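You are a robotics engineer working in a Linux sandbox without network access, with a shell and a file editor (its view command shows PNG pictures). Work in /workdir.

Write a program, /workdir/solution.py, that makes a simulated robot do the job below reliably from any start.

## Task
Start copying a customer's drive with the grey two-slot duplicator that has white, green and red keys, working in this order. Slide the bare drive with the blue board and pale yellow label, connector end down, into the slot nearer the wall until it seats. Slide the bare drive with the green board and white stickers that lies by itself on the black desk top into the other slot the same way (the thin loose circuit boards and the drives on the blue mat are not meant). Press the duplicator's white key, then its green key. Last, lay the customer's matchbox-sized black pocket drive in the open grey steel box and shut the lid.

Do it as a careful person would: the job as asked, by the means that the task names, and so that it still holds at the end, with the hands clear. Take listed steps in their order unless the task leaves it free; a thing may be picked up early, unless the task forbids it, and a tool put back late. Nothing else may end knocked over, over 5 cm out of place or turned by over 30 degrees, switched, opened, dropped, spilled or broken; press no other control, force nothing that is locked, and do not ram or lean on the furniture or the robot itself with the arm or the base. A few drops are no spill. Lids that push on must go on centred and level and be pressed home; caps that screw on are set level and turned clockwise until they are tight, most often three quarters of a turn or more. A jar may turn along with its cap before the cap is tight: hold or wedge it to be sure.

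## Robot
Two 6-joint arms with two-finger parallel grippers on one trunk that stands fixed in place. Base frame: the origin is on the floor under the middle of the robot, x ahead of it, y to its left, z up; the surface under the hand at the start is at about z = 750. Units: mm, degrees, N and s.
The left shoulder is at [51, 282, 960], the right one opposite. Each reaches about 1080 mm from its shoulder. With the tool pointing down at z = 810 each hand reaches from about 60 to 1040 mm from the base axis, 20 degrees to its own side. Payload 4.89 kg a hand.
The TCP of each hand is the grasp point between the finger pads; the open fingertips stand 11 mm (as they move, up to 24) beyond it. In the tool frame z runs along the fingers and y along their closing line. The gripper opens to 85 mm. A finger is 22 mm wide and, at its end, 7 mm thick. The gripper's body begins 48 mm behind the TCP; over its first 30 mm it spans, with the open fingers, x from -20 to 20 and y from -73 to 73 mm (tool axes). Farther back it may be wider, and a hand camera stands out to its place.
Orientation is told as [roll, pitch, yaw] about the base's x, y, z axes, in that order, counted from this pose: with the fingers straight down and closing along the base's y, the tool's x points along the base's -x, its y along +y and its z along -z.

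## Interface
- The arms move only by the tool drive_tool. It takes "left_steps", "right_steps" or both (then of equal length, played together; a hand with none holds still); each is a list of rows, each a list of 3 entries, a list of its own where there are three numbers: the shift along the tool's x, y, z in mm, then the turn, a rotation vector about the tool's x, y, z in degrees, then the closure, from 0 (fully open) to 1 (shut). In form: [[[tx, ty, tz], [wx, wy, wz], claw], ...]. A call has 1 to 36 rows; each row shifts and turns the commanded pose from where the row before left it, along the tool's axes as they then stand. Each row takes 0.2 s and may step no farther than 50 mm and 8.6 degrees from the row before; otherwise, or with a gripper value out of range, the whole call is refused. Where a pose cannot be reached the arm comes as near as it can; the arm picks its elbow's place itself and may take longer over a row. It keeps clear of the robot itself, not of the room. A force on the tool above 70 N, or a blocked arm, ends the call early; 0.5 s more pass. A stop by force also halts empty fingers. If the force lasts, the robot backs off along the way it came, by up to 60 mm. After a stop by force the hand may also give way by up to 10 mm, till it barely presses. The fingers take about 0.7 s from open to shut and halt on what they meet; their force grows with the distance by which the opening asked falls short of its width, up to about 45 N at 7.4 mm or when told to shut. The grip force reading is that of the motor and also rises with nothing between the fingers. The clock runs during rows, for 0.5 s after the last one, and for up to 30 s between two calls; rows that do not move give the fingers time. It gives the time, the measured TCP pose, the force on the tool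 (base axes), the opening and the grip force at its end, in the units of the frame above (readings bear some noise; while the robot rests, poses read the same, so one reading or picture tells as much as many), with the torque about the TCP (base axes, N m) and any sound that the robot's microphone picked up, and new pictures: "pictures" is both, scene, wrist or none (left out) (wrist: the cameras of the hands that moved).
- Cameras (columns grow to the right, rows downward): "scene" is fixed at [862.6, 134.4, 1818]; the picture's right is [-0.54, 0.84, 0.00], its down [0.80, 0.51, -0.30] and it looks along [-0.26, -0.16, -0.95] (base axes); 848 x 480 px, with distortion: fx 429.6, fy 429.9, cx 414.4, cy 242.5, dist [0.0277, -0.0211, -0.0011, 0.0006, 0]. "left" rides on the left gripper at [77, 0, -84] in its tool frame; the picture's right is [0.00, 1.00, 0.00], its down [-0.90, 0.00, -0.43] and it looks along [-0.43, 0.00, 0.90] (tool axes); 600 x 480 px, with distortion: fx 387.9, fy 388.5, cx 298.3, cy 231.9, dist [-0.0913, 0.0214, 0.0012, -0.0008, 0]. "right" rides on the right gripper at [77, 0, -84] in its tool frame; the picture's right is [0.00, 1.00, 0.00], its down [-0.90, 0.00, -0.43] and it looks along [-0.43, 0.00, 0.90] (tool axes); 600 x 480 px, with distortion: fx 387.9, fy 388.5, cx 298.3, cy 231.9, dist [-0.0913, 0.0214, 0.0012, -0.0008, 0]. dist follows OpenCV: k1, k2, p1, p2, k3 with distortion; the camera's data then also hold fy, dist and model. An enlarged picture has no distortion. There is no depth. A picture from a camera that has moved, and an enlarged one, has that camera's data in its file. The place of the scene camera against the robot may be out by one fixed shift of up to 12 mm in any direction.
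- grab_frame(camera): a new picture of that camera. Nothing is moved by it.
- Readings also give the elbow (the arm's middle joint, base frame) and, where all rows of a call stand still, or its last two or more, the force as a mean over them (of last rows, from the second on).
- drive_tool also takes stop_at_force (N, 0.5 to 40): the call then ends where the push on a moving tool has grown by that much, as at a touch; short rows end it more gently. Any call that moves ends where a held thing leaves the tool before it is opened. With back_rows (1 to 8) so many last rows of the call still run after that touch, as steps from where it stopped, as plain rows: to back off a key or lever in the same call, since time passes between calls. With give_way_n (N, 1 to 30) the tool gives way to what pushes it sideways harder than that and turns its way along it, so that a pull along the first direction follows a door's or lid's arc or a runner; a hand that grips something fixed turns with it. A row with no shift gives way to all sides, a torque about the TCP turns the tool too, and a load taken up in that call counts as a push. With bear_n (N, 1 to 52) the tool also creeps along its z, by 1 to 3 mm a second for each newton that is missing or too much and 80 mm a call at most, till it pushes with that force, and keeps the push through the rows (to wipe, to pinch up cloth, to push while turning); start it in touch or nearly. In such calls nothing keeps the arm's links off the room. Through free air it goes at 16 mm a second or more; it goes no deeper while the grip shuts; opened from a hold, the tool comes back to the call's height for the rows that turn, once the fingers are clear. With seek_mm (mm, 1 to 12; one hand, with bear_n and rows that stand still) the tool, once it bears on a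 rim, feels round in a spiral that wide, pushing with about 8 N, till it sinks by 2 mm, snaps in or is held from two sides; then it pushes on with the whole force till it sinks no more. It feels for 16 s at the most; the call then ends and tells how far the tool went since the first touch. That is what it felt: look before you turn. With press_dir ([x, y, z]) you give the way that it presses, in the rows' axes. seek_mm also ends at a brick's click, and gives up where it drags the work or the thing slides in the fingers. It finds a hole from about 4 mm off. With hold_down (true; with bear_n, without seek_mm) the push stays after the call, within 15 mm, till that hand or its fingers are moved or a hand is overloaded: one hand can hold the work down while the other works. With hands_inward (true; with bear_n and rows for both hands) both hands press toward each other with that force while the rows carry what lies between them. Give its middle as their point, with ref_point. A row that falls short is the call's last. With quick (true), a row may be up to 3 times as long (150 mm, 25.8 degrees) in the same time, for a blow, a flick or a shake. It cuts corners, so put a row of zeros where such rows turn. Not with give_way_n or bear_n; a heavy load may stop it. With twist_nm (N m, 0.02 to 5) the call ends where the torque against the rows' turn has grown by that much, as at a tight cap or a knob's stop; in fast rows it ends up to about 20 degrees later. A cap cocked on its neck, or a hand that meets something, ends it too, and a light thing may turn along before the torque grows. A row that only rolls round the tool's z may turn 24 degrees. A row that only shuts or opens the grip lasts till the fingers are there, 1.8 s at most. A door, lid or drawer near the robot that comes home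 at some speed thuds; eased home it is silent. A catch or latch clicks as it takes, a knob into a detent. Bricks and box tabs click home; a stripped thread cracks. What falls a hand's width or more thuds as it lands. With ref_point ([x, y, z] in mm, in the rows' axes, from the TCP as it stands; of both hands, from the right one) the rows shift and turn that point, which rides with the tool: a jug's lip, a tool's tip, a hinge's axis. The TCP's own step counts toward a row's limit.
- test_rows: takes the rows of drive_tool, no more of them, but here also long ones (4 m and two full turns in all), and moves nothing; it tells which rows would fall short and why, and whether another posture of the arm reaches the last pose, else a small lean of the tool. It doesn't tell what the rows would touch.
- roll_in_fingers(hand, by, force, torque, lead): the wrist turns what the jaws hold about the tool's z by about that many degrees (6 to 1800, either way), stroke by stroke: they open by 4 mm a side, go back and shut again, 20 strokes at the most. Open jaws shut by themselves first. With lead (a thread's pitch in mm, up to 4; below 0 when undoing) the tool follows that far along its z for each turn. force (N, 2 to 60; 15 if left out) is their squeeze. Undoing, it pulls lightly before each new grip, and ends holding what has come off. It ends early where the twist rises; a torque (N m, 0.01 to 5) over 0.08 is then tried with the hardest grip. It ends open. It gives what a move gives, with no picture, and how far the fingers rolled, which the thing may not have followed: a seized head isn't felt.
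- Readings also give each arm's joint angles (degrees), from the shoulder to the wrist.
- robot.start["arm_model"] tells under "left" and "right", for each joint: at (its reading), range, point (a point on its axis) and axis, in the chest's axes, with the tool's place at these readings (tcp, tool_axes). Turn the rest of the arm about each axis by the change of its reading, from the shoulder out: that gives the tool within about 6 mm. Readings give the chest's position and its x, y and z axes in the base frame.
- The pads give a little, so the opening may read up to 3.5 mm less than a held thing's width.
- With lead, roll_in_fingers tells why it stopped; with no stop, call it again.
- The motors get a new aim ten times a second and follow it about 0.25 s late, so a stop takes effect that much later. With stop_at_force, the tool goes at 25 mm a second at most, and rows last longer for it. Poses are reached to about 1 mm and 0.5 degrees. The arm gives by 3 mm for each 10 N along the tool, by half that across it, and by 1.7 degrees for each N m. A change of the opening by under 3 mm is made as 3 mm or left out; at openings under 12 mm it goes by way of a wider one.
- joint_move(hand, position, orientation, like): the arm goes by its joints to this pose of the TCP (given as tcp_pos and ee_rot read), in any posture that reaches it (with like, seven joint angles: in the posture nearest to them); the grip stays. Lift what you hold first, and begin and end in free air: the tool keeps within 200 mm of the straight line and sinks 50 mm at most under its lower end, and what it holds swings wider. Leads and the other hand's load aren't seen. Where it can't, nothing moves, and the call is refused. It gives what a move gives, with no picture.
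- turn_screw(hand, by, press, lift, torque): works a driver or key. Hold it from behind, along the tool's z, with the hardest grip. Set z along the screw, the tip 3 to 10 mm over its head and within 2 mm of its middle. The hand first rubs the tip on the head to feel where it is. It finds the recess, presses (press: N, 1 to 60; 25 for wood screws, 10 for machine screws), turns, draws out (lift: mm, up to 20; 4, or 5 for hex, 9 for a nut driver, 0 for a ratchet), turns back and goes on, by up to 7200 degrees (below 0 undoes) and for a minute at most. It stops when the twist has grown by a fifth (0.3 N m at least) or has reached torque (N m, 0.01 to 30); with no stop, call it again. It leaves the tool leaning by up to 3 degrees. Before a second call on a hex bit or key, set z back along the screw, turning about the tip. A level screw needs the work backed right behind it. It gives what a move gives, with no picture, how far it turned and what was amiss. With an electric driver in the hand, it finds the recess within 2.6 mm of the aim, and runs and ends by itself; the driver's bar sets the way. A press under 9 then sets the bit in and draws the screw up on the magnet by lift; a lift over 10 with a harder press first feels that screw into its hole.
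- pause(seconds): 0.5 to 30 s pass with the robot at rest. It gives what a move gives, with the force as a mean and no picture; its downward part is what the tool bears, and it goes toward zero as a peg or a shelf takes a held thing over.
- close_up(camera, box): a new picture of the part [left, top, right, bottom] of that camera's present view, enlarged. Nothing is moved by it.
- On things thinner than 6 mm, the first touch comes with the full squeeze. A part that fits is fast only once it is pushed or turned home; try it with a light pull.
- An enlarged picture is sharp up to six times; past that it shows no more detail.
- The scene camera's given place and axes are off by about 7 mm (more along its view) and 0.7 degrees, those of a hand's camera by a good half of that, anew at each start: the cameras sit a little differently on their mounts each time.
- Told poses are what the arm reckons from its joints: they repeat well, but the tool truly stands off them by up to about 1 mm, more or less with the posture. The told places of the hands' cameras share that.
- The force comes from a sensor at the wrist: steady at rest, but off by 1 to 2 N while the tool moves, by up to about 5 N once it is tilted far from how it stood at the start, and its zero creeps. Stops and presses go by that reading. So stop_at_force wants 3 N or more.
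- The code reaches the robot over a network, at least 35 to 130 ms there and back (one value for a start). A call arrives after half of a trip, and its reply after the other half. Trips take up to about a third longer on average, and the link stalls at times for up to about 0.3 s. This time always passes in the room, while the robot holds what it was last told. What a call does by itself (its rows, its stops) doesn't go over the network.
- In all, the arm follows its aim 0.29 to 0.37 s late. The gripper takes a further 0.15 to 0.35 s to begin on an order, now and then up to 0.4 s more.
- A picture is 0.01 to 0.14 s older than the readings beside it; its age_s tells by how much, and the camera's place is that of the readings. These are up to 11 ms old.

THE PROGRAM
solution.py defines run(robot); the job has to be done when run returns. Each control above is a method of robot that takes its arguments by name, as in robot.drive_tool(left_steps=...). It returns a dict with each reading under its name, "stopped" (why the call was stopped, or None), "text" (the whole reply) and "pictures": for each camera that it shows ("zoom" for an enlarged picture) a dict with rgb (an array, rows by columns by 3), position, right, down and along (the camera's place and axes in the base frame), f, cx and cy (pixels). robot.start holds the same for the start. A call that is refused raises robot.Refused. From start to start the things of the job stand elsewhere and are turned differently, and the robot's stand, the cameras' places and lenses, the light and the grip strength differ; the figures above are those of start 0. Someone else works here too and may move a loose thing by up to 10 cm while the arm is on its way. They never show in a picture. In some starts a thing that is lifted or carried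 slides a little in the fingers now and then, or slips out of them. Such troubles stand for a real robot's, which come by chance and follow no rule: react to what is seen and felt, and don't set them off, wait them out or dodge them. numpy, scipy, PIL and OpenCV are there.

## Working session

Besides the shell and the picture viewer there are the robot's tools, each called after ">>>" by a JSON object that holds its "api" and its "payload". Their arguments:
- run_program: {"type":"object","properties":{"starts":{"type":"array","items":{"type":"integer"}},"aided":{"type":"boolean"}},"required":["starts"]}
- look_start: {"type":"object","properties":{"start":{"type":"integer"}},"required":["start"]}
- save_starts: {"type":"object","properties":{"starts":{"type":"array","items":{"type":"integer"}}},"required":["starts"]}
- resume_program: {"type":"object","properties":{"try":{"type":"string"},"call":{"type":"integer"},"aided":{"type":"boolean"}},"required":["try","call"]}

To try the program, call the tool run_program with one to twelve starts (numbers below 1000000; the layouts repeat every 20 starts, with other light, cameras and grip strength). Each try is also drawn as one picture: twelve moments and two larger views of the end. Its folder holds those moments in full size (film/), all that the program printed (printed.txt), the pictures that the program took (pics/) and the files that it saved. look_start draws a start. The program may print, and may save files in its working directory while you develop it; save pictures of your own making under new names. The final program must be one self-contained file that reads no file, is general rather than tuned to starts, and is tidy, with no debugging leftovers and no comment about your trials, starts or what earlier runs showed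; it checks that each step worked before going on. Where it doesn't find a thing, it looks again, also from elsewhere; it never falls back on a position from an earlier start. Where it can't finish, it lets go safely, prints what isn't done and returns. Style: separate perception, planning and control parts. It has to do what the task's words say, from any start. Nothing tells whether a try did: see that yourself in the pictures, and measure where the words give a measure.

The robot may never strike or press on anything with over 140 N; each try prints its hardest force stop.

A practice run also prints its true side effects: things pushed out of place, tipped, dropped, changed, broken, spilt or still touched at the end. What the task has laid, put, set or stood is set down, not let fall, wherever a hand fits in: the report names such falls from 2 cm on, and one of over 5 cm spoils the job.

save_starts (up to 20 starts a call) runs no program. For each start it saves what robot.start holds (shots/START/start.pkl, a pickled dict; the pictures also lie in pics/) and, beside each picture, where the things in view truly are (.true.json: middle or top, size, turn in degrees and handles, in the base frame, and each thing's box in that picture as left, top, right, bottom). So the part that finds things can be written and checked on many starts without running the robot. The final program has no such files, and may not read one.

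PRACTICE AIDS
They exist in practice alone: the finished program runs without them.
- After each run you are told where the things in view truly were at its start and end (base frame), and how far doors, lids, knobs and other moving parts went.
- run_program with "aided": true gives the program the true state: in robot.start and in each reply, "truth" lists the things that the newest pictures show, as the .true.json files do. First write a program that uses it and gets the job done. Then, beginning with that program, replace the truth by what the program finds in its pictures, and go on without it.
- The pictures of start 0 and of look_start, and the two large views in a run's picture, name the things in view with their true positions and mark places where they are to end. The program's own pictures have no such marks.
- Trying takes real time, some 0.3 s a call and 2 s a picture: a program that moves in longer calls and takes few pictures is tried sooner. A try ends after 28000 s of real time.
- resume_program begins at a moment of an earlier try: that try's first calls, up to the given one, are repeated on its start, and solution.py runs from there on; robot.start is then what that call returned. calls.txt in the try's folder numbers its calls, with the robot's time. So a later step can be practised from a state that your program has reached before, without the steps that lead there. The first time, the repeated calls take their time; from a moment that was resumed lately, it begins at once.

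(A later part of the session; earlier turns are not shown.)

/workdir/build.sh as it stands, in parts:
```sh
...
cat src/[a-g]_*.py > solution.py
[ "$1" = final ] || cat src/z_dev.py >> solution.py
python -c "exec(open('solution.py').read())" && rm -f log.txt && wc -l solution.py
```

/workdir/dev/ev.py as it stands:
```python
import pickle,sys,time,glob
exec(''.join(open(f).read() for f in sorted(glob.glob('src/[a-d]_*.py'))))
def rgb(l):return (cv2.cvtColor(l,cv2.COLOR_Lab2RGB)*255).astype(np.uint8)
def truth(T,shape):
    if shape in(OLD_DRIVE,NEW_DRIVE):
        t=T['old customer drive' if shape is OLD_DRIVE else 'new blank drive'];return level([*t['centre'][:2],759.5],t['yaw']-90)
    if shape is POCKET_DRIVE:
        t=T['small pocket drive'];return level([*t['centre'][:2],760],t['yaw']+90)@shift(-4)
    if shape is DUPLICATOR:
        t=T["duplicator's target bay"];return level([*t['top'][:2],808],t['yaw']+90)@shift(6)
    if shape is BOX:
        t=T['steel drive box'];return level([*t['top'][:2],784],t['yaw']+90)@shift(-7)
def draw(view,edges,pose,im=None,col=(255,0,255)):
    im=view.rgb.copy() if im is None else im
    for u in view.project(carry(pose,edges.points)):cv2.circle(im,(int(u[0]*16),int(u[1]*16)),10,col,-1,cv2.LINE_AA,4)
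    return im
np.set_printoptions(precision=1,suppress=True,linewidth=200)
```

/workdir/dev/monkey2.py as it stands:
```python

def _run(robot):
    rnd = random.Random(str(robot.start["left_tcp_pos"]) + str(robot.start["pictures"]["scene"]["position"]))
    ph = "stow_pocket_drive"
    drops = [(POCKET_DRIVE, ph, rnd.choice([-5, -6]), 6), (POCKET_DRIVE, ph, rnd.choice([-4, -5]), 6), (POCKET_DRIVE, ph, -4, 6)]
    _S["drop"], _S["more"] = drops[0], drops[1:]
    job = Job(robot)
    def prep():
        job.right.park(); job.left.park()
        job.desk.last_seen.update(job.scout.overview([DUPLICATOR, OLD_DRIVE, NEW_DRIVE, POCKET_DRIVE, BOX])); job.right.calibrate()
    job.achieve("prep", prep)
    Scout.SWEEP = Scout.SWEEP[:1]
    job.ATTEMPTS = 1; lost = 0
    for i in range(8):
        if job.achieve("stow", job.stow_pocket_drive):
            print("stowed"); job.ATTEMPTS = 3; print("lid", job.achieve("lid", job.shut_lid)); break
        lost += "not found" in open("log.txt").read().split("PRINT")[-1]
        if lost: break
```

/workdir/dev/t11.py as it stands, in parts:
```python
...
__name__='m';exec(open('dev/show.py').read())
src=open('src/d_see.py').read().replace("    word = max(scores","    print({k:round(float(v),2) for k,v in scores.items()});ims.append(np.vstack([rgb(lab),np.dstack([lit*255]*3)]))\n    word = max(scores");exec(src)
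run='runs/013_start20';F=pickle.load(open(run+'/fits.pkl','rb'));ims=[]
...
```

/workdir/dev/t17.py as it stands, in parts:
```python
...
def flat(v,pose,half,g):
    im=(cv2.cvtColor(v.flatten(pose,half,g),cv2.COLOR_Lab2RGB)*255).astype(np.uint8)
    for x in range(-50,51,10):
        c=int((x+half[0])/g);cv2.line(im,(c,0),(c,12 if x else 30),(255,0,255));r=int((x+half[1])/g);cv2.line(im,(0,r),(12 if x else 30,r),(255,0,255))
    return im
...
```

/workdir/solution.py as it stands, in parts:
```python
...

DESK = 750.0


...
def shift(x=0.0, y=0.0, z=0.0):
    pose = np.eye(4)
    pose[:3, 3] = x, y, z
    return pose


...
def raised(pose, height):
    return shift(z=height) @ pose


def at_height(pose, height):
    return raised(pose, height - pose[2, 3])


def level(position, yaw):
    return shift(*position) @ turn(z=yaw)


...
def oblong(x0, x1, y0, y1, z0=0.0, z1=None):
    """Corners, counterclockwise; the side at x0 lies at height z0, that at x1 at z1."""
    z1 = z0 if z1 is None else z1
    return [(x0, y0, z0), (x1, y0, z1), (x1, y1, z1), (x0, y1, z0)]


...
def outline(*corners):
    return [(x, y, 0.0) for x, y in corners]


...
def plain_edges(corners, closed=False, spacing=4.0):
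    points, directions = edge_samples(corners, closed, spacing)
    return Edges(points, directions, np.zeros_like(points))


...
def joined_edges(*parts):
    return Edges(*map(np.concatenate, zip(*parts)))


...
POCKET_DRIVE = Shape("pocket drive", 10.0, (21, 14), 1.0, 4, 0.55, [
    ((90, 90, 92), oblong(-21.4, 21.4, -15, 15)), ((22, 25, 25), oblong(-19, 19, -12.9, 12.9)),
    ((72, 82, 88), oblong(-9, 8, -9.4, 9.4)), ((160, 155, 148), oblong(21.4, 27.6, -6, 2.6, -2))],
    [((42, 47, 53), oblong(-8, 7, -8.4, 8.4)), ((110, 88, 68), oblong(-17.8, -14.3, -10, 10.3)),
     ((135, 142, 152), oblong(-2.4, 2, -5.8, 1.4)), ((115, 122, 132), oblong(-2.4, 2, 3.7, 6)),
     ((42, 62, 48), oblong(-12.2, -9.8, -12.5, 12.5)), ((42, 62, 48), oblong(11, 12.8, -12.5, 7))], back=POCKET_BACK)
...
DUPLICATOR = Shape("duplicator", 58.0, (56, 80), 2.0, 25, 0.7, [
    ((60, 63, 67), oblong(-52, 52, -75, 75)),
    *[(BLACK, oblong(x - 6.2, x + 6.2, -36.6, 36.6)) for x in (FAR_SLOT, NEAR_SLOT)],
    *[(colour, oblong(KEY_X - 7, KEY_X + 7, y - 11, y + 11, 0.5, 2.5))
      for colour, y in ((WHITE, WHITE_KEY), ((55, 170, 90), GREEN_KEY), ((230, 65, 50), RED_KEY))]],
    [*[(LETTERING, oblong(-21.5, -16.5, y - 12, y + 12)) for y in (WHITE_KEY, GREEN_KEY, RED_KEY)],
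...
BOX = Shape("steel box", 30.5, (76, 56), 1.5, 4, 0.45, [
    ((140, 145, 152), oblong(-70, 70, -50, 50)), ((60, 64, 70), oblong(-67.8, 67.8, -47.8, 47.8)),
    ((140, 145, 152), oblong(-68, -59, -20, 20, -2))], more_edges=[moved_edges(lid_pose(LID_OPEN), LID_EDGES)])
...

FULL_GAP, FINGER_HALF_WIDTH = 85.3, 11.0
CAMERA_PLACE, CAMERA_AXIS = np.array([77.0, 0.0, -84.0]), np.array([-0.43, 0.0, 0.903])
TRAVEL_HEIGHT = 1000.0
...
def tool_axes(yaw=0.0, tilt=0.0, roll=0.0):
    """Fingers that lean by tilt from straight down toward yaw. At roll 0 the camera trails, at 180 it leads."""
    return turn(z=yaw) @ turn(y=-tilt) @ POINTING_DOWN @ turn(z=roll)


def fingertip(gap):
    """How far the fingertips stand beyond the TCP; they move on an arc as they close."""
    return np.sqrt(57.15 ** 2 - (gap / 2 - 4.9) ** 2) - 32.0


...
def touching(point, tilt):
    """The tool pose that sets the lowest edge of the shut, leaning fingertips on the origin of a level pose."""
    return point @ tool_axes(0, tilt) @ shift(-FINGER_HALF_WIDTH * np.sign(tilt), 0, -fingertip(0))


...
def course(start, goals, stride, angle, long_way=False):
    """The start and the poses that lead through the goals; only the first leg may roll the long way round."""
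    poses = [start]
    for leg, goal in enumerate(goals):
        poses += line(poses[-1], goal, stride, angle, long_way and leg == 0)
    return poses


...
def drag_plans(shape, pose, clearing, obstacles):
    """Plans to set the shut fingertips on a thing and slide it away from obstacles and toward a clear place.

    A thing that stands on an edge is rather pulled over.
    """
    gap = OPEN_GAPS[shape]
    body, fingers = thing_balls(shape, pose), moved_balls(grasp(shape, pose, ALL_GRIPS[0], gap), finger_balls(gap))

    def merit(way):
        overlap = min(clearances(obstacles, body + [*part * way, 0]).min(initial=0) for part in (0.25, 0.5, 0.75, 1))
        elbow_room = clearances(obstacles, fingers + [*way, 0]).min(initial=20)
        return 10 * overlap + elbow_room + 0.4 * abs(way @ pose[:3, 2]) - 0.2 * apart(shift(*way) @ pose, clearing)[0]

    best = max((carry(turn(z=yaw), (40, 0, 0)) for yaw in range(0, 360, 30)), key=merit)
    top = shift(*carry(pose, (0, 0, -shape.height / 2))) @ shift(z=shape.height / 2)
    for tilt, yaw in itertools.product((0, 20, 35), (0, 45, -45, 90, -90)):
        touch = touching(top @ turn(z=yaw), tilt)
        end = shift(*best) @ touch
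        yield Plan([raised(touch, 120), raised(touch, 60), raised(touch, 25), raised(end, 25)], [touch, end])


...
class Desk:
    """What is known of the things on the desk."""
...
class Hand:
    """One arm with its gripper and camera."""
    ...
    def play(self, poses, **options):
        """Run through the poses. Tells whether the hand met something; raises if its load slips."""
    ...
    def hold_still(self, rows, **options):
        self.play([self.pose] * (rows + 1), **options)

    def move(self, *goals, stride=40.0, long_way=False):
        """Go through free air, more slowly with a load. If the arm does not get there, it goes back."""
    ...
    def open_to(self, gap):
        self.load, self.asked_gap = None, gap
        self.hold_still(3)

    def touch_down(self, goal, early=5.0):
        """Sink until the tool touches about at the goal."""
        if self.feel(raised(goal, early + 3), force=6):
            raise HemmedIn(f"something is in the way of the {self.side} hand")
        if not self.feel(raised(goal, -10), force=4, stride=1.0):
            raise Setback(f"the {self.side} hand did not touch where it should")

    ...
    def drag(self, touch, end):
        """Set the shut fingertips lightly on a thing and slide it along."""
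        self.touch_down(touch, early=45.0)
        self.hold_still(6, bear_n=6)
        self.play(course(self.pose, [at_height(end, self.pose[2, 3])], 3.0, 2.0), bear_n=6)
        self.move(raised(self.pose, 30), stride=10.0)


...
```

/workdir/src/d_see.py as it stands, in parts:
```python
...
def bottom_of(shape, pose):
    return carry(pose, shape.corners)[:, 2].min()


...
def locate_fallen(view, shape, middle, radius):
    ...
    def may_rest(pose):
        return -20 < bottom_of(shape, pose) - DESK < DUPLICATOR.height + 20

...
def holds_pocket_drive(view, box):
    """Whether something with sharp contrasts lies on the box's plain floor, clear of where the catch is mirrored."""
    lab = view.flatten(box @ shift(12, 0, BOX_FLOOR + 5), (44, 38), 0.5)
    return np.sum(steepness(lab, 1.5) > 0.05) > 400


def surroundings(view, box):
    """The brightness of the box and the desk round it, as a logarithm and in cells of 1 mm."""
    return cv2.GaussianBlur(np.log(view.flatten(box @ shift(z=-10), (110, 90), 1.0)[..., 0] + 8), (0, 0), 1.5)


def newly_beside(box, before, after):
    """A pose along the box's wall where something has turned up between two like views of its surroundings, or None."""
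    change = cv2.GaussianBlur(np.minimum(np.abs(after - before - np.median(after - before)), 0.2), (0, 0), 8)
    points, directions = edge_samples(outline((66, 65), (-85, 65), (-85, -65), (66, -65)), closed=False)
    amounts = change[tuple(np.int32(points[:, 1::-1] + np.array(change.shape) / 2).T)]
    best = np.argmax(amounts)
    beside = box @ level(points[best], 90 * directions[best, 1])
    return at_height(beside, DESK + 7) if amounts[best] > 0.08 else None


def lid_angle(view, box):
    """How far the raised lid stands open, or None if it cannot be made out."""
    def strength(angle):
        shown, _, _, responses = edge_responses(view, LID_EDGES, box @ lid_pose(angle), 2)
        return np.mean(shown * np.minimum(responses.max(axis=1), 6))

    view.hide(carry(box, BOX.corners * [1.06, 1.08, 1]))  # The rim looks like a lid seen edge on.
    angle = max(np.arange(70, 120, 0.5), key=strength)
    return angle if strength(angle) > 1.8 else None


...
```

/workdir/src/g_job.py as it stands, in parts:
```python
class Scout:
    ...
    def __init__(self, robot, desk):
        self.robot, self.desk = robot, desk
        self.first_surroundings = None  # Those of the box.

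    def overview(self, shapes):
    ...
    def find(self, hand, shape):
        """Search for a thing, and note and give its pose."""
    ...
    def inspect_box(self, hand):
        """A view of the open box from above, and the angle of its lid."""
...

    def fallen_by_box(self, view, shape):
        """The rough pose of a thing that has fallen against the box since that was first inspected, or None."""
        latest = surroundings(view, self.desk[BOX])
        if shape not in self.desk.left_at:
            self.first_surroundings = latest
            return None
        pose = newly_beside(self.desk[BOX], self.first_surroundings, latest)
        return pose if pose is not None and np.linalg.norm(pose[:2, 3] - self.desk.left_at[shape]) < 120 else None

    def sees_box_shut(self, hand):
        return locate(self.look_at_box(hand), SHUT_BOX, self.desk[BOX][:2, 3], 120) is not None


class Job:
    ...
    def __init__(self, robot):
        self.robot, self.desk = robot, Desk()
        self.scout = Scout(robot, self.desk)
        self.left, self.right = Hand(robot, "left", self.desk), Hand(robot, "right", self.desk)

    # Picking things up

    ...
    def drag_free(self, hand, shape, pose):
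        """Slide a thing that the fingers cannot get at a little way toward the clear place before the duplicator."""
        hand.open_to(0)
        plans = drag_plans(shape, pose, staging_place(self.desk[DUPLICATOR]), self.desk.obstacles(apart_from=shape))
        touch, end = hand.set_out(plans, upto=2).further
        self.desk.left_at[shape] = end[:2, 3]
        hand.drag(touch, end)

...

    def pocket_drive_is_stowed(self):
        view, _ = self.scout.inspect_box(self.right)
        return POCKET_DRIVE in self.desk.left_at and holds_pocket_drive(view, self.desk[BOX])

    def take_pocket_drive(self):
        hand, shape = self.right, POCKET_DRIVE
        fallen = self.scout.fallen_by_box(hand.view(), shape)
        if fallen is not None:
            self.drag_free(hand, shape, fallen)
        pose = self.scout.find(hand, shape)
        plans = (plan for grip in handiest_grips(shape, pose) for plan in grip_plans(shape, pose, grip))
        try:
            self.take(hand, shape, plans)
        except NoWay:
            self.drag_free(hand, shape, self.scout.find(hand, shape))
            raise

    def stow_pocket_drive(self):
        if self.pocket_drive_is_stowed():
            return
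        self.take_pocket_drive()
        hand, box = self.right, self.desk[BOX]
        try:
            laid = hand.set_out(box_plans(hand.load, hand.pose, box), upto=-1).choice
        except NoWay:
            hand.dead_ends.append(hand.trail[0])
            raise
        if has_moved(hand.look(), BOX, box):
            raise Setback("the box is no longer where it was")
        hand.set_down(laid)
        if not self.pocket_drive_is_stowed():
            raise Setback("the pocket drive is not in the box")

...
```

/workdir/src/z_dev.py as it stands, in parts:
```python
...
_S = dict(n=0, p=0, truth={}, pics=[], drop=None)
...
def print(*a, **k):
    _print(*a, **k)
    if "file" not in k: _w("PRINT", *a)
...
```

```bash
cd /workdir; sed -n '84,104p' runs/031_start216/log.txt | cut -c1-200; grep -n "STOP" runs/031_start219/log.txt | cut -c1-200; echo; sed -n '99,121p' runs/031_start219/log.txt | cut -c1-200; echo;  sed -n '145,200p' runs/031_start223/log.txt | cut -c1-200; grep -n "passed" runs/031_start216/calls.txt | head; sed -n '85,92p' runs/031_start216/calls.txt | cut -c1-300
```

```text
#75 t167 r move<let_go<give_up_load n5 [362.5 -30.2 866.8] [-0.2 -0.1 -0.4] F [ 0.  -0.2 -0.5] gap 43.6 0.1 
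PRINT Setback while trying to stow: the pocket drive slipped out of the fingers
#77 t169 r move<set_out<rise n4 [ 362.   -30.4 1000. ] [-0.2 -0.2 -0.4] F [ 0.1 -0.2 -0.3] gap 43.6 0.1 
#79 t172 r move<set_out<look_at_box n11 [ 419.3   13.3 1034.7] [ 0.   0.2 82.7] F [-0.1 -0.2 -0.8] gap 43.6 0.1 
    p18 steel box OK like 0.71 sup 0.91 shown 1.00 err [-0.7 -1.  -1.7 -0.  -0.2 -0. ]
    p18 steel box OK like 0.63 sup 0.77 shown 0.96 err [ -0.6  -1.   -1.9  -0.    0.  179.9]
    p18 steel box OK like 0.36 sup 0.47 shown 1.00 err [ -0.7 -11.2  -2.   -0.   -0.1  -0.2]
    p18 steel box OK like 0.63 sup 0.77 shown 0.96 err [ -0.6  -1.   -1.9  -0.    0.  179.9]
    p18 steel box OK like 0.71 sup 0.91 shown 1.00 err [-0.7 -1.  -1.7 -0.  -0.2 -0. ]
     lid_angle -> 110.0
     holds_pocket_drive -> False
     newly_beside [360.4 -75.9 757. ] {'name': 'small pocket drive', 'centre': [357.0, -89.0, 755.0], 'size': [30.0, 50.0, 10.0], 'yaw': -97.0, 'tilt': 0, 'foot_top_z': [750.0, 760.0]}
#81 t179 r open_to<drag_free<take_pocket_drive n3 [ 419.3   13.5 1034.7] [-0.1  0.2 82.7] F [-0.2  0.1 -0.7] gap 0.0 27.1 
#83 t182 r move<set_out<drag_free n13 [360.  -75.5 842. ] [0.2 0.1 0.1] F [ 0.3 -0.1 -0.1] gap 0.0 27.6 
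#84 t184 r feel<touch_down<drag n3 [359.9 -76.4 830. ] [0.1 0.  0.1] F [-0.1  0.1 -0.4] gap 0.0 27.7 
#85 t191 r feel<touch_down<drag n36 [360.4 -75.7 793.4] [0.1 0.  0.1] F [-0.1  0.2 -0.3] gap 0.0 27.7 
#86 t195 r feel<touch_down<drag n23 [360.9 -75.4 783.3] [0.1 0.  0.1] F [0.3 0.4 0.8] gap 0.0 28.1 STOP in row 14 (right hand): the force on the tool change
#87 t196 r drag<drag_free<take_pocket_drive n6 [360.3 -76.1 783.6] [0.1 0.1 0.1] F [-1.1 -0.8  7.4] gap 0.0 27.3 STOP in row 5 (right hand): the force on the tool passed 
#88 t200 r drag<drag_free<take_pocket_drive n14 [ 360.3 -115.6  783.5] [0.2 0.1 0.1] F [1.4 0.5 3.4] gap 0.0 26.9 
#89 t201 r move<drag<drag_free n4 [ 360.  -115.8  783.5] [0.1 0.1 0.1] F [-0.9 -0.4  0.2] gap 0.0 28.0 STOP in row 1 (right hand): the force on the tool passed 
#90 t201 r move<drag<drag_free n1 [ 360.  -115.8  783.5] [0.1 0.1 0.1] F [-0.2  0.5 -0.2] gap 0.0 27.3 STOP in row 1 (right hand): the force on the tool passed 
38:#39 t106 r feel<touch_down<grip n19 [851.4 -38.8 771.3] [0.4 0.  0. ] F [-0.4 -0.6  1.4] gap 46.4 0.6 STOP in row 14 (right hand): the force on the tool change
78:#66 t157 r feel<touch_down<grip n18 [329.5 -63.9 771.3] [0. 0. 2.] F [-0.2 -0.2  1.1] gap 46.7 0.2 STOP in row 11 (right hand): the force on the tool change
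104:#86 t200 r feel<touch_down<drag n22 [359.7 -94.1 783.6] [0.1 0.1 0.1] F [-0.1 -0.2  1.1] gap 0.0 21.4 STOP in row 14 (right hand): the force on the tool change
106:#88 t204 r drag<drag_free<take_pocket_drive n14 [359.1 -78.1 783.6] [0.1 0.1 0.2] F [-0.5 -0.9  3. ] gap 0.0 16.9 STOP in row 8 (right hand): the force on the tool passed 
138:#114 t254 r feel<touch_down<drag n23 [361.5 -93.2 783.6] [0.  0.2 0.1] F [-0.1 -0.4 -0.1] gap 0.0 17.3 STOP in row 14 (right hand): the force on the tool change
159:#133 t314 r feel<touch_down<grip n18 [343.3 -46.7 771.5] [ 0.1 -0.1 17.9] F [ 0.1 -0.7  0.3] gap 46.4 0.0 STOP in row 11 (right hand): the force on the tool change
184:#153 t357 r feel<touch_down<drag n22 [371.2 -88.5 783.6] [ 0.2 -0.1  0. ] F [-0.1  0.1  0.2] gap 0.0 21.6 STOP in row 14 (right hand): the force on the tool change
204:#169 t385 r feel<touch_down<grip n19 [355.3 -46.3 771.4] [-0.2  0.1 16.3] F [-0.1 -0.9  0.7] gap 46.1 0.0 STOP in row 12 (right hand): the force on the tool change
212:#178 t400 r feel<touch_down<set_down n25 [ 376.9 -159.2  777.6] [ 0.2 -0.1 16.6] F [ 0.  -0.3  0.4] gap 29.4 23.0 STOP in row 19 (right hand): the force on the tool change

     newly_beside [359.3 -94.1 757. ] {'name': 'small pocket drive', 'centre': [346.0, -95.0, 755.0], 'size': [30.0, 50.0, 10.0], 'yaw': -72.0, 'tilt': 0, 'foot_top_z': [750.0, 760.0]}
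#81 t183 r open_to<drag_free<take_pocket_drive n3 [ 407.9 -108.7 1034.8] [  0.4  -0.1 116. ] F [-0.7 -0.4 -0. ] gap 0.0 21.5 
#83 t188 r move<set_out<drag_free n17 [360.  -93.7 841.5] [0.1 0.1 0.1] F [-0.2 -0.1  0.4] gap 0.0 21.4 
#84 t189 r feel<touch_down<drag n3 [359.  -94.2 829.8] [0.1 0.  0.2] F [-0.5 -0.5  0.4] gap 0.0 21.3 
#85 t197 r feel<touch_down<drag n36 [359.3 -94.2 794.4] [0.1 0.  0.2] F [-0.5  0.2  0.6] gap 0.0 21.0 
#86 t200 r feel<touch_down<drag n22 [359.7 -94.1 783.6] [0.1 0.1 0.1] F [-0.1 -0.2  1.1] gap 0.0 21.4 STOP in row 14 (right hand): the force on the tool change
#87 t202 r drag<drag_free<take_pocket_drive n6 [359.6 -94.  783.6] [0.1 0.1 0.2] F [-0.4 -0.2  5.4] gap 0.0 21.2 
#88 t204 r drag<drag_free<take_pocket_drive n14 [359.1 -78.1 783.6] [0.1 0.1 0.2] F [-0.5 -0.9  3. ] gap 0.0 16.9 STOP in row 8 (right hand): the force on the tool passed 
#89 t206 r move<drag<drag_free n3 [358.9 -78.2 813.7] [0.1 0.  0.1] F [ 0.  -0.3 -0.2] gap 0.0 21.7 
#91 t208 r move<set_out<rise n5 [ 359.5  -77.9 1000. ] [0.2 0.  0.1] F [-0.2  0.2  0. ] gap 0.0 20.8 
#93 t209 r move<set_out<survey n3 [ 345.1  -53.6 1000.4] [-0.3 14.5  0.1] F [-0.4 -0.9  0.4] gap 0.0 21.4 
    p19 pocket drive's back OK like 0.65 sup 0.55 shown 0.97 err [-106.4  146.7  -10.2   27.7  177.9   -0. ]
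    p19 pocket drive's back OK like 0.65 sup 0.55 shown 0.97 err [-106.4  146.7  -10.2   27.7  177.8   -0. ]
     is_hidden -> False
#95 t218 r open_to<take<take_pocket_drive n3 [ 345.1  -53.7 1000.3] [-0.3 14.5  0.1] F [-0.1 -0.7  0.6] gap 45.4 0.1 
#96 test  row 3 (row 3: the arm would meet the robot's body; short by 57.0 mm and 0.0 degre
#97 test  row 3, 4, 5, 6, 7, 9 (row 3: joint 6 at its end (1 is at the shoulder); short by 
#98 test  row 3 (row 3: the arm would meet the robot's body; short by 57.0 mm and 0.0 degre
#99 test  row 3, 4, 5, 6, 7, 9 (row 3: joint 6 at its end (1 is at the shoulder); short by 
#100 test  row 3, 4, 5, 6 (row 3: joint 6 at its end (1 is at the shoulder); short by 5.0 mm
#102 t225 r move<set_out<take n25 [242.   18.8 871.6] [   0.1   -0.1 -179.9] F [-0.3 -0.2  0.3] gap 45.4 0.1 
    p20 pocket drive's back NO like 0.31 sup 0.18 shown 1.00 err [-104.8  146.2  -10.   -27.9 -177.8    0. ]
PRINT Setback while trying to stow: the pocket drive is not to be seen where it was

#119 t251 r move<grip<_grip n1 [ 378.4 -136.9  773.7] [-0.3 -0.1 13.9] F [ 0.  -0.2 -0.1] gap 46.0 0.2 
#120 t253 r grip<_grip<take n5 [ 378.4 -136.9  773.9] [-0.2 -0.2 13.9] F [-0.1  0.   0.1] gap 29.7 22.9 
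#121 t254 r move<take<take_pocket_drive n2 [ 378.6 -137.1  786.2] [-0.2 -0.2 13.9] F [-0.6  0.2 -0.8] gap 29.7 23.0 
DROP pocket drive stow_pocket_drive 4 of 8
#123 t258 r move<set_out<stow_pocket_drive n9 [348.1 -35.  822.1] [ 0.  -0.2 13.9] F [-0.1 -0.5  0.2] gap 19.6 0.1 
#124 t259 r give_up_load<move<set_out n4 [348.1 -35.  822.1] [ 0.  -0.2 13.9] F [-0.  -0.4  0.3] gap 19.6 0.1 
#125 t261 r open_to<let_go<give_up_load n3 [348.1 -35.  822.1] [ 0.  -0.2 13.9] F [-0.  -0.4  0.3] gap 43.6 0.2 
#126 t263 r move<let_go<give_up_load n5 [347.9 -34.9 866.8] [ 0.  -0.2 13.9] F [ 0.1 -0.1 -0.1] gap 43.6 0.2 
PRINT Setback while trying to stow: the pocket drive slipped out of the fingers
#128 t264 r move<set_out<rise n4 [ 348.2  -34.8 1000.1] [-0.2 -0.1 13.9] F [ 0.7  0.2 -0.4] gap 43.6 0.1 
#130 t267 r move<set_out<look_at_box n12 [ 390.6    5.6 1036.1] [ -0.1   0.  102.1] F [-0.2 -0.2 -0.7] gap 43.6 0.0 
    p27 steel box OK like 0.60 sup 0.81 shown 1.00 err [-0.5 -0.6 -0.2 -0.1 -0.2  0.2]
    p27 steel box OK like 0.53 sup 0.68 shown 0.96 err [  -0.4   -0.6   -0.2    0.    -0.  -179.8]
    p27 steel box OK like 0.53 sup 0.68 shown 0.96 err [  -0.4   -0.6   -0.2    0.    -0.  -179.8]
    p27 steel box OK like 0.60 sup 0.81 shown 1.00 err [-0.5 -0.6 -0.2 -0.1 -0.2  0.2]
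     lid_angle -> 110.5
     holds_pocket_drive -> True
PRINT stowed
#133 t273 r move<set_out<look_at_box n1 [ 390.4    5.7 1036. ] [ -0.1   0.  102. ] F [-0.5 -0.2 -0.9] gap 43.6 0.0 
#136 t277 r move<set_out<look_at_box n1 [ 390.2    5.7 1035. ] [ -0.1   0.  102. ] F [-0.1 -0.5 -0.3] gap 43.6 0.1 
    p29 steel box OK like 0.60 sup 0.81 shown 1.00 err [-0.7 -0.7 -0.2 -0.1 -0.2  0.2]
    p29 steel box OK like 0.53 sup 0.68 shown 0.96 err [  -0.6   -0.7   -0.2    0.    -0.  -179.8]
    p29 steel box OK like 0.53 sup 0.68 shown 0.96 err [  -0.6   -0.7   -0.2    0.    -0.  -179.8]
    p29 steel box OK like 0.60 sup 0.81 shown 1.00 err [-0.7 -0.7 -0.2 -0.1 -0.2  0.2]
     lid_angle -> 110.5
#138 t283 r open_to<shut_lid n3 [ 390.3    5.8 1035.1] [  0.3   0.3 102.5] F [-0.5 -0.3 -0. ] gap 35.6 0.1 
#139 test  row 3, 4, 5, 6, 7, 8, 9, 10, 11, 12, 13, 14, 15, 16, 17, 18 (row 3: joint 6 at it
#141 t288 r move<set_out<shut_lid n23 [467.9  -9.4 999.9] [-10.    0.6 -78.1] F [-0.6  0.   0.2] gap 35.6 0.0 
#142 t289 r move<shut_lid n1 [474.8  -8.2 966.2] [-10.2  -0.2 -78. ] F [-0.2 -0.3  0. ] gap 35.6 0.1 
     has_moved -> False
#144 t294 r feel<shut_lid n17 [470.   -9.  935.1] [-10.1  -0.1 -77.5] F [0.  0.3 0.7] gap 35.6 0.0 
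#145 t302 r feel<shut_lid n36 [317.1 -42.  901.5] [ 28.8  -0.1 -77.8] F [-1.   1.4 -0.3] gap 35.6 0.1 
#146 t306 r feel<shut_lid n20 [279.3 -50.6 823.3] [ 35.2  -0.1 -77.9] F [-0.7  2.   1. ] gap 35.6 0.7 
#147 t310 r move<shut_lid n12 [277.2 -50.7 817.5] [ 37.1   0.2 -77.9] F [-3.7 -1.9 29.4] gap 39.6 10.6 
#148 t312 r move<shut_lid n5 [278.9 -49.9 819.1] [ 34.6   0.  -78. ] F [-4.8  1.1 20.6] gap 38.5 6.9 
PRINT Setback while trying to lid: the right arm did not get through
#150 t314 r move<set_out<rise n5 [283.5 -48.5 992.2] [ 33.   -0.2 -77.9] F [-0.5  1.8 -0.4] gap 35.6 0.1 
#151 t315 r move<set_out<rise n6 [279.1 -50.6 822.7] [ 35.1   0.  -77.9] F [-4.2  0.3 10.7] gap 41.1 3.8 
#153 t317 r move<set_out<rise n6 [238.7 -49.5 893.7] [ 35.1  -0.2 -77.8] F [-0.6  1.7 -1.1] gap 36.1 0.7 STOP in row 3 (right hand): the held thing left the tool;
#154 t318 r move<set_out<rise n4 [ 179.   -51.2 1000.4] [ 35.   -0.3 -77.9] F [ 0.2  1.9 -1.1] gap 35.6 0.0 
#155 test  row 2, 3, 4 (row 2: joint 6 at its end (1 is at the shoulder); short by 55.0 mm a
#157 t324 r move<set_out<look_at_box n23 [ 390.8    5.3 1035.5] [ -0.1  -0.4 102.4] F [-0.7 -0.4 -0.3] gap 35.6 0.1 
#160 t328 r move<set_out<look_at_box n1 [ 389.7    6.2 1035.1] [  0.2  -0.1 102.3] F [-0.2 -0.1 -0.1] gap 35.6 0.0 
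#163 t333 r move<set_out<look_at_box n1 [ 389.5    6.1 1036. ] [ -0.1   0.4 102.3] F [-0.7  0.2 -0.5] gap 35.6 0.1 
#166 t341 r move<set_out<survey n14 [334.9 -35.5 999.3] [ 0.  15.2 -0.4] F [ 0.3 -0.7  0.9] gap 35.6 0.1 
#169 t350 r move<set_out<park n11 [ 420.2 -420.2 1120.3] [ 0.1 -0.2  0. ] F [-0.1  0.5 -0.6] gap 35.6 0.1 
#174 t381 r move<set_out<survey n14 [717.5 -59.8 998.9] [-0.2 -0.2  0. ] F [0.  0.1 0. ] gap 35.6 0.0 
PRINT Setback while trying to lid: the steel box was not found
#177 t390 r move<set_out<look_at_box n13 [ 390.1    5.5 1037.6] [  0.   -0.1 102.3] F [ 0.3 -0.3  0.1] gap 35.6 0.0 
#180 t394 r move<set_out<look_at_box n1 [ 390.2    5.5 1035.6] [  0.1  -0.1 102.2] F [ 0.3 -0.2  0.2] gap 35.6 0.1 
#183 t399 r move<set_out<look_at_box n1 [ 389.6    6.  1034.6] [  0.1  -0.1 102.2] F [ 0.4 -0.3  0.6] gap 35.6 0.1 
#186 t407 r move<set_out<survey n14 [ 335.8  -35.8 1000.3] [-0.4 15.1  0. ] F [-0.4 -0.5  0.8] gap 35.6 0.1 
#189 t416 r move<set_out<park n11 [ 418.5 -421.  1118.6] [0.6 0.1 0.2] F [-0.4 -0.2 -0.2] gap 35.6 0.0 
#194 t444 r move<set_out<survey n14 [719.5 -61.5 998.2] [-0.5  0.1 -0.4] F [0.1 0.  0.2] gap 35.6 0.1 
PRINT Setback while trying to lid: the steel box was not found
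PRINT lid False
85 191.4 s drive_tool
86 194.9 s drive_tool
87 196.4 s drive_tool
88 199.9 s drive_tool
89 200.7 s drive_tool
90 201.4 s drive_tool
91 201.5 s test_rows
92 203.5 s drive_tool
```

```bash
cd /workdir; python dev/show.py 031_start219 19 20 21; cp pics/a.png pics/b.png; python dev/show.py 031_start223 27;  python -c "
import cv2,numpy as np
a=cv2.imread('pics/b.png');b=cv2.imread('pics/a.png');cv2.imwrite('pics/a.png',cv2.resize(np.hstack([a,b]),None,fx=.75,fy=.75,interpolation=cv2.INTER_AREA))"; grep -h "back OK" runs/0[23][0-9]_*/log.txt | grep "pocket" | awk '{print $7, $9, $11, $12,$13,$14,$15,$16}' | sort | uniq | head -70
```

```text
0.50 0.47 0.66 err [117.4 56.3 45. 129.
0.52 0.61 0.55 err [-95.5 -45.4 52.8 174.2
0.56 0.47 1.00 mid [ 419. -224.3 759.2]
0.57 0.45 0.77 mid [ 422.9 -224.2 753.4]
0.57 0.47 0.77 mid [ 421.3 -223.3 754.9]
0.57 0.47 0.79 mid [ 419.7 -222.3 756.6]
0.58 0.45 1.00 mid [ 410.1 -217. 763.6]
0.60 0.55 1.00 mid [ 386.6 -174.2 765.6]
0.60 0.55 1.00 mid [449.6 -73.1 765.3] X
0.60 0.56 0.98 mid [439.3 -35.7 765.2] X
0.60 0.56 1.00 mid [449.6 -72.8 765.3] X
0.60 0.56 1.00 mid [449.7 -72.7 765.2] X
0.60 0.57 1.00 mid [ 386.2 -174.3 765.5]
0.60 0.57 1.00 mid [ 386.6 -174.2 765.6]
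0.60 0.58 1.00 mid [449.3 -72.4 765.2] X
0.60 0.58 1.00 mid [449.3 -72.5 765.3] X
0.60 0.58 1.00 mid [450. -73.4 765.3] X
0.60 0.63 0.98 mid [439.1 -35.8 765.3] X
0.60 0.72 1.00 mid [326.3 -31. 765.4] X
0.61 0.46 1.00 mid [ 410.4 -189. 755.3]
0.61 0.49 1.00 mid [ 410.4 -189.2 755.2]
0.61 0.53 1.00 mid [ 386.6 -174.3 765.5]
0.61 0.61 0.85 mid [ 451.7 -119.6 765.2]
0.61 0.63 0.82 mid [430.1 -94.2 765.2] X
0.61 0.63 0.85 mid [ 451.7 -119.6 765.2]
0.61 0.72 1.00 mid [326.2 -30.9 765.4] X
0.61 0.72 1.00 mid [326.6 -30.5 765.4] X
0.61 0.81 1.00 mid [ 495.3 -133.9 754.3]
0.62 0.52 1.00 mid [ 386.9 -239.6 755.4]
0.62 0.55 1.00 mid [ 325.2 -119.9 765.4]
0.62 0.63 0.83 mid [ 464.5 -115.4 765.1]
0.62 0.65 0.82 mid [429.7 -94.1 765.5] X
0.62 0.65 0.83 mid [ 464.4 -115.4 765.1]
0.62 0.67 0.95 mid [461.1 -17.6 765.5] X
0.62 0.68 0.95 mid [461.1 -17.5 765.5] X
0.62 0.72 1.00 mid [326.5 -31.1 765.4] X
0.63 0.51 1.00 mid [ 384.9 -238.8 757.3]
0.63 0.58 1.00 mid [ 324.9 -119.5 765.4]
0.63 0.65 0.90 mid [460.6 -17.7 765.4] X
0.63 0.66 0.82 mid [429.4 -93.8 765.6] X
0.63 0.66 0.82 mid [429.5 -93.8 765.5] X
0.63 0.67 1.00 mid [461.2 -18. 765.6] X
0.63 0.68 1.00 mid [460.5 -17.9 765.6] X
0.63 0.68 1.00 mid [460.5 -17.9 765.7] X
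0.64 0.53 1.00 mid [ 354.8 -221.1 754.1]
0.64 0.57 0.92 mid [ 393.5 -169.9 765.4]
0.64 0.57 1.00 mid [ 352.9 -220.1 756.1]
0.64 0.59 0.92 mid [ 393.4 -169.7 765.6]
0.64 0.68 1.00 mid [460.7 -17.7 765.6] X
0.65 0.50 1.00 mid [ 494.5 -134.7 754.7]
0.65 0.55 0.97 err [-106.4 146.7 -10.2 27.7
0.65 0.68 1.00 mid [460.7 -18.1 765.7] X
0.66 0.61 1.00 mid [ 421.3 -228.1 757.5]
0.66 0.68 1.00 mid [ 494.5 -134.8 755.
0.66 0.68 1.00 mid [ 494.6 -134.8 755.
0.66 0.68 1.00 mid [460.7 -18.1 765.6] X
```

View /workdir/pics/a.png

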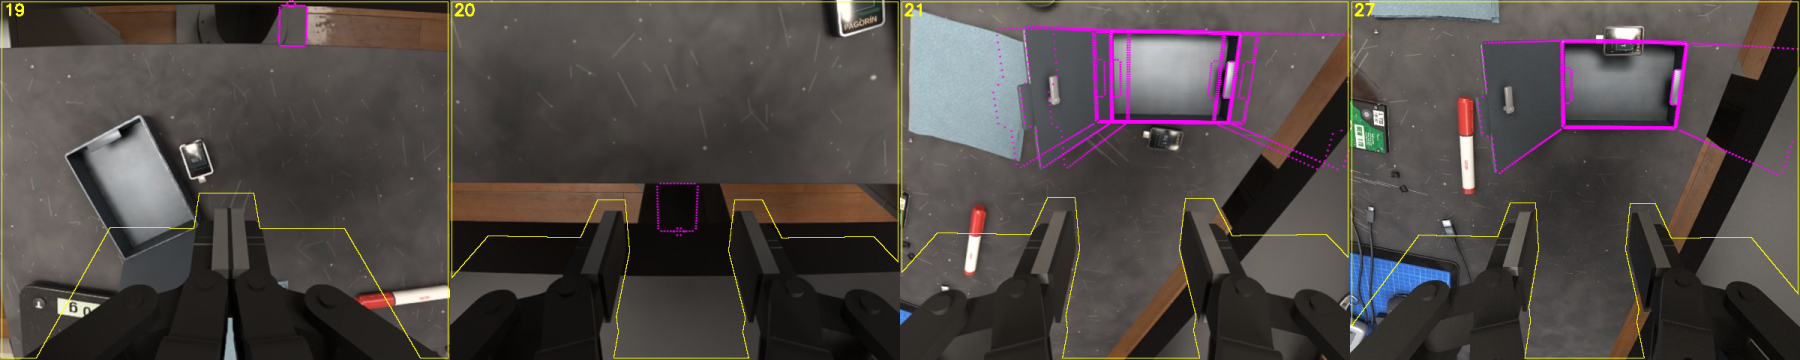

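```bash
cd /workdir; cat > dev/sub.py <<'E'
def sub(f,a,b):
    f='src/'+f+'.py'; s=open(f).read(); assert s.count(a)==1,(f,a,s.count(a)); open(f,'w').write(s.replace(a,b))
E
python - <<'E'
exec(open('dev/sub.py').read())
sub('a_head','DESK = 750.0\n','DESK, DESK_EDGE = 750.0, 215.0  # The height of its top, and the x at which that begins.\n')
sub('d_see','''        return -20 < bottom_of(shape, pose) - DESK < DUPLICATOR.height + 20''','''        return pose[0, 3] > DESK_EDGE and -20 < bottom_of(shape, pose) - DESK < DUPLICATOR.height + 20''')
s=open('src/d_see.py').read(); a=s.index('def newly_beside'); b=s.index('def lid_angle')
s=s[:a]+'''def newly_at_walls(box, before, after):
    """A rough pose just inside or outside the box's walls at which two views of its surroundings differ, or None."""
    change = cv2.GaussianBlur(np.minimum(np.abs(after - before - np.median(after - before)), 0.2), (0, 0), 8)
    rings = joined_edges(plain_edges(outline((66, 65), (-85, 65), (-85, -65), (66, -65))),
                         plain_edges(oblong(-44, 52, -32, 32), closed=True))
    amounts = change[tuple(np.int32(rings.points[:, 1::-1] + np.array(change.shape) / 2).T)]
    best = np.argmax(amounts)
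    pose = box @ level(rings.points[best], 90 * rings.directions[best, 1])
    return at_height(pose, DESK + 15) if amounts[best] > 0.08 else None


'''+s[b:]
open('src/d_see.py','w').write(s)
s=open('src/g_job.py').read(); a=s.index('    def fallen_by_box'); b=s.index('    def sees_box_shut')
s=s[:a]+s[b:]
a=s.index('    def pocket_drive_is_stowed'); b=s.index('        pose = self.scout.find(hand, shape)\n        plans = (plan for grip in handiest')
s=s[:a]+'''    def box_surroundings(self):
        view, _ = self.scout.inspect_box(self.right)
        return surroundings(view, self.desk[BOX])

    def pocket_drive_is_stowed(self):
        view, _ = self.scout.inspect_box(self.right)
        return holds_pocket_drive(view, self.desk[BOX])

    def pull_off_walls(self):
        """If the pocket drive has fallen against a wall of the box, pull it away, so that it comes to lie flat."""
        latest = self.box_surroundings()
        pose = newly_at_walls(self.desk[BOX], self.first_surroundings, latest)
        if pose is not None and np.linalg.norm(pose[:2, 3] - self.desk.left_at[POCKET_DRIVE]) < 120:
            with suppress(Setback):
                self.drag_free(self.right, POCKET_DRIVE, pose)

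    def take_pocket_drive(self):
        hand, shape = self.right, POCKET_DRIVE
'''+s[b:]
open('src/g_job.py','w').write(s)
sub('g_job','''        self.first_surroundings = None  # Those of the box.
''','')
sub('g_job','''Hand(robot, "right", self.desk)
''','''Hand(robot, "right", self.desk)
        self.first_surroundings = None  # Those of the box, before the pocket drive was handled.
''')
sub('g_job','''        if self.pocket_drive_is_stowed():
            return
        self.take_pocket_drive()''','''        if POCKET_DRIVE in self.desk.left_at:
            self.pull_off_walls()
            if self.pocket_drive_is_stowed():
                return
        else:
            self.first_surroundings = self.box_surroundings()
        self.take_pocket_drive()''')
s=open('src/z_dev.py').read().replace('newly_beside','newly_at_walls');open('src/z_dev.py','w').write(s)
E
cat > dev/exp5.py <<'E'

def _run(robot):
    desk = Desk(); hand = Hand(robot, "right", desk)
    sign = -1
    for gap in (0, 0, 0, 0, 0, 0, 5, 5, 5, 5, 5, 5, 13, 13, 13, 13):
        hand.open_to(gap); hand.hold_still(3)
        if hand.pose[2, 3] > 900: hand.move(shift(360, -90, 900) @ tool_axes())
        hand.hold_still(1, pictures="wrist")
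        t = _S["truth"]["small pocket drive"]
        touch = touching(shift(t["centre"][0] + 3, t["centre"][1] + 10, 760), 0)
        hand.move(raised(touch, 20))
        out = []
        def note(): out.append("SPIKE" if "passed" in (hand.reading["stopped"] or "") else "ok")
        hand.touch_down(touch, early=5)
        hand.hold_still(6, bear_n=6); note()
        hand.play(course(hand.pose, [shift(y=sign * 30) @ hand.pose], 3.0, 2.0), bear_n=6); note()
        hand.play(course(hand.pose, [raised(hand.pose, 30)], 10.0, 2.0)); note()
        hand.move(raised(hand.pose, 40))
        print(gap, hand.gap, t["centre"], out); sign = -sign
E
./build.sh; awk 'length>120' src/[a-g]*.py; cat dev/exp5.py >> solution.py
```

```text
1800 solution.py
```

>>> {"api": "resume_program", "payload": {"try": "031_start216", "call": 80, "aided": true}}

```text
start 216: the program ran to its end; ended at 432 s after 162 calls; force stops 5, the hardest at 70 N; side effects: small pocket drive was let fall 5 cm into its place; picture: runs/032_start216/film.png
truly, at the start (base frame, mm): old customer drive middle [850.0, 50.0, 755.0], turned 90.0 degrees; duplicator's source bay top [1048.0, 50.0, 772.0], turned -90.0 degrees; new blank drive middle [690.0, 90.0, 755.0], turned 90.0 degrees; duplicator's target bay top [1014.0, 50.0, 772.0], turned -90.0 degrees; duplicator power key middle [985.0, 94.0, 809.0], slid to -0.0 (shut 0.0, open 2.0); duplicator clone key middle [985.0, 50.0, 809.0], slid to -0.0 (shut 0.0, open 2.0); small pocket drive middle [854.0, -140.0, 755.0], turned -90.0 degrees; steel drive box top [373.0, -11.0, 753.0], turned -97.0 degrees; steel box lid middle [461.0, -22.0, 854.0], turned to 110.0 degrees (shut 0.0, open 110.0); monitor power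 button middle [807.0, 411.0, 971.0], slid to -0.0 (shut 0.0, open 1.0); box lock screw middle [473.0, -28.0, 898.0], turned to -0.0 degrees (shut 0.0, open 90.0); mouse menu button middle [625.0, 422.0, 787.0], slid to -0.0 (shut 0.0, open 1.0); mouse main button middle [624.0, 446.0, 787.0], slid to -0.0 (shut 0.0, open 1.0); mouse wheel middle [627.0, 434.0, 783.0], turned to 0.0 degrees (shut 0.0, open 360.0); black wireless mouse middle [599.0, 432.0, 772.0], turned -86.0 degrees; black adapter plug middle [545.0, 244.0, 754.0], turned -160.0 degrees
truly, at the end (base frame, mm): old customer drive middle [850.0, 50.0, 755.0], turned 90.0 degrees; duplicator's source bay top [1048.0, 50.0, 772.0], turned -90.0 degrees; new blank drive middle [690.0, 90.0, 755.0], turned 90.0 degrees; duplicator's target bay top [1014.0, 50.0, 772.0], turned -90.0 degrees; duplicator power key middle [985.0, 94.0, 809.0], slid to -0.0 (shut 0.0, open 2.0); duplicator clone key middle [985.0, 50.0, 809.0], slid to -0.0 (shut 0.0, open 2.0); small pocket drive middle [331.0, -132.0, 755.0], turned -103.0 degrees; steel drive box top [373.0, -11.0, 753.0], turned -97.0 degrees; steel box lid middle [461.0, -22.0, 854.0], turned to 110.0 degrees (shut 0.0, open 110.0); steel drive box middle [366.0, -10.0, 767.0], turned -97.0 degrees; folded blue wiping cloth middle [590.0, -135.0, 753.0], its own corners [[503.0, -71.0, 751.0], [503.0, -78.0, 753.0], [507.0, -76.0, 754.0], [511.0, -73.0, 756.0]], 27% lying open; marker pen middle [525.0, 90.0, 759.0], turned -84.0 degrees; kitchen scale tare button middle [533.0, -399.0, 769.0], slid to -0.0 (shut 0.0, open 2.0); kitchen scale middle [625.0, -355.0, 759.0], turned -97.0 degrees; mouse main button middle [624.0, 446.0, 787.0], slid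 to -0.0 (shut 0.0, open 1.0); mouse menu button middle [625.0, 422.0, 787.0], slid to -0.0 (shut 0.0, open 1.0)
truly, parts that move: duplicator power key slides from 0 (shut) to 2 (open) mm: -0 at the start, -0 to -0 on the way, -0 at the end; duplicator clone key slides from 0 (shut) to 2 (open) mm: -0 at the start, -0 to -0 on the way, -0 at the end; steel box lid turns from 0 (shut) to 110 (open) degrees: 110 at the start, 110 to 110 on the way, 110 at the end; monitor power button slides from 0 (shut) to 1 (open) mm: -0 at the start, -0 to -0 on the way, -0 at the end; box lock screw turns from 0 (shut) to 90 (open) degrees: -0 at the start, -0 to -0 on the way, -0 at the end; mouse menu button slides from 0 (shut) to 1 (open) mm: -0 at the start, -0 to -0 on the way, -0 at the end; mouse main button slides from 0 (shut) to 1 (open) mm: -0 at the start, -0 to -0 on the way, -0 at the end; mouse wheel turns from 0 (shut) to 360 (open) degrees: 0 at the start, 0 to 0 on the way, 0 at the end
0 0.0 [357.0, -89.0, 755.0] ['SPIKE', 'ok', 'ok']
0 0.0 [353.0, -114.0, 755.0] ['ok', 'SPIKE', 'ok']
0 0.0 [345.0, -113.0, 755.0] ['ok', 'SPIKE', 'ok']
0 0.0 [339.0, -118.0, 755.0] ['ok', 'ok', 'ok']
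0 0.0 [337.0, -105.0, 755.0] ['ok', 'ok', 'ok']
0 0.0 [336.0, -133.0, 755.0] ['SPIKE', 'SPIKE', 'ok']
5 4.7 [329.0, -137.0, 755.0] ['ok', 'ok', 'ok']
5 4.7 [330.0, -164.0, 755.0] ['ok', 'ok', 'ok']
5 4.7 [330.0, -135.0, 755.0] ['ok', 'ok', 'ok']
5 4.7 [330.0, -164.0, 755.0] ['ok', 'ok', 'ok']
5 4.7 [330.0, -135.0, 755.0] ['ok', 'ok', 'ok']
5 4.7 [330.0, -164.0, 755.0] ['ok', 'ok', 'ok']
13 13.0 [330.0, -136.0, 755.0] ['ok', 'ok', 'ok']
13 13.0 [331.0, -163.0, 755.0] ['ok', 'ok', 'ok']
13 13.0 [331.0, -133.0, 755.0] ['ok', 'ok', 'ok']
13 13.0 [330.0, -160.0, 755.0] ['ok', 'ok', 'ok']
```

```bash
cd /workdir; python - <<'E'
exec(open('dev/sub.py').read())
sub('e_plan','FULL_GAP, FINGER_HALF_WIDTH = 85.3, 11.0\n','FULL_GAP, PUSHING_GAP, FINGER_HALF_WIDTH = 85.3, 4.5, 11.0\n')
sub('e_plan','''sets the lowest edge of the shut, leaning fingertips on the origin of a level pose."""
    return point @ tool_axes(0, tilt) @ shift(-FINGER_HALF_WIDTH * np.sign(tilt), 0, -fingertip(0))''','''sets the lowest edge of the leaning fingertips on the origin of a level pose."""
    return point @ tool_axes(0, tilt) @ shift(-FINGER_HALF_WIDTH * np.sign(tilt), 0, -fingertip(PUSHING_GAP))''')
sub('e_plan','Plans to set the shut fingertips on','Plans to set the fingertips on')
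sub('f_hand','Set the shut fingertips lightly','Set the fingertips lightly')
s=open('src/g_job.py').read(); assert s.count('open_to(0)')==2; open('src/g_job.py','w').write(s.replace('open_to(0)','open_to(PUSHING_GAP)'))
E
./build.sh; awk 'length>120' src/[a-g]*.py; cat dev/monkey2.py >> solution.py
```

```text
1800 solution.py
```

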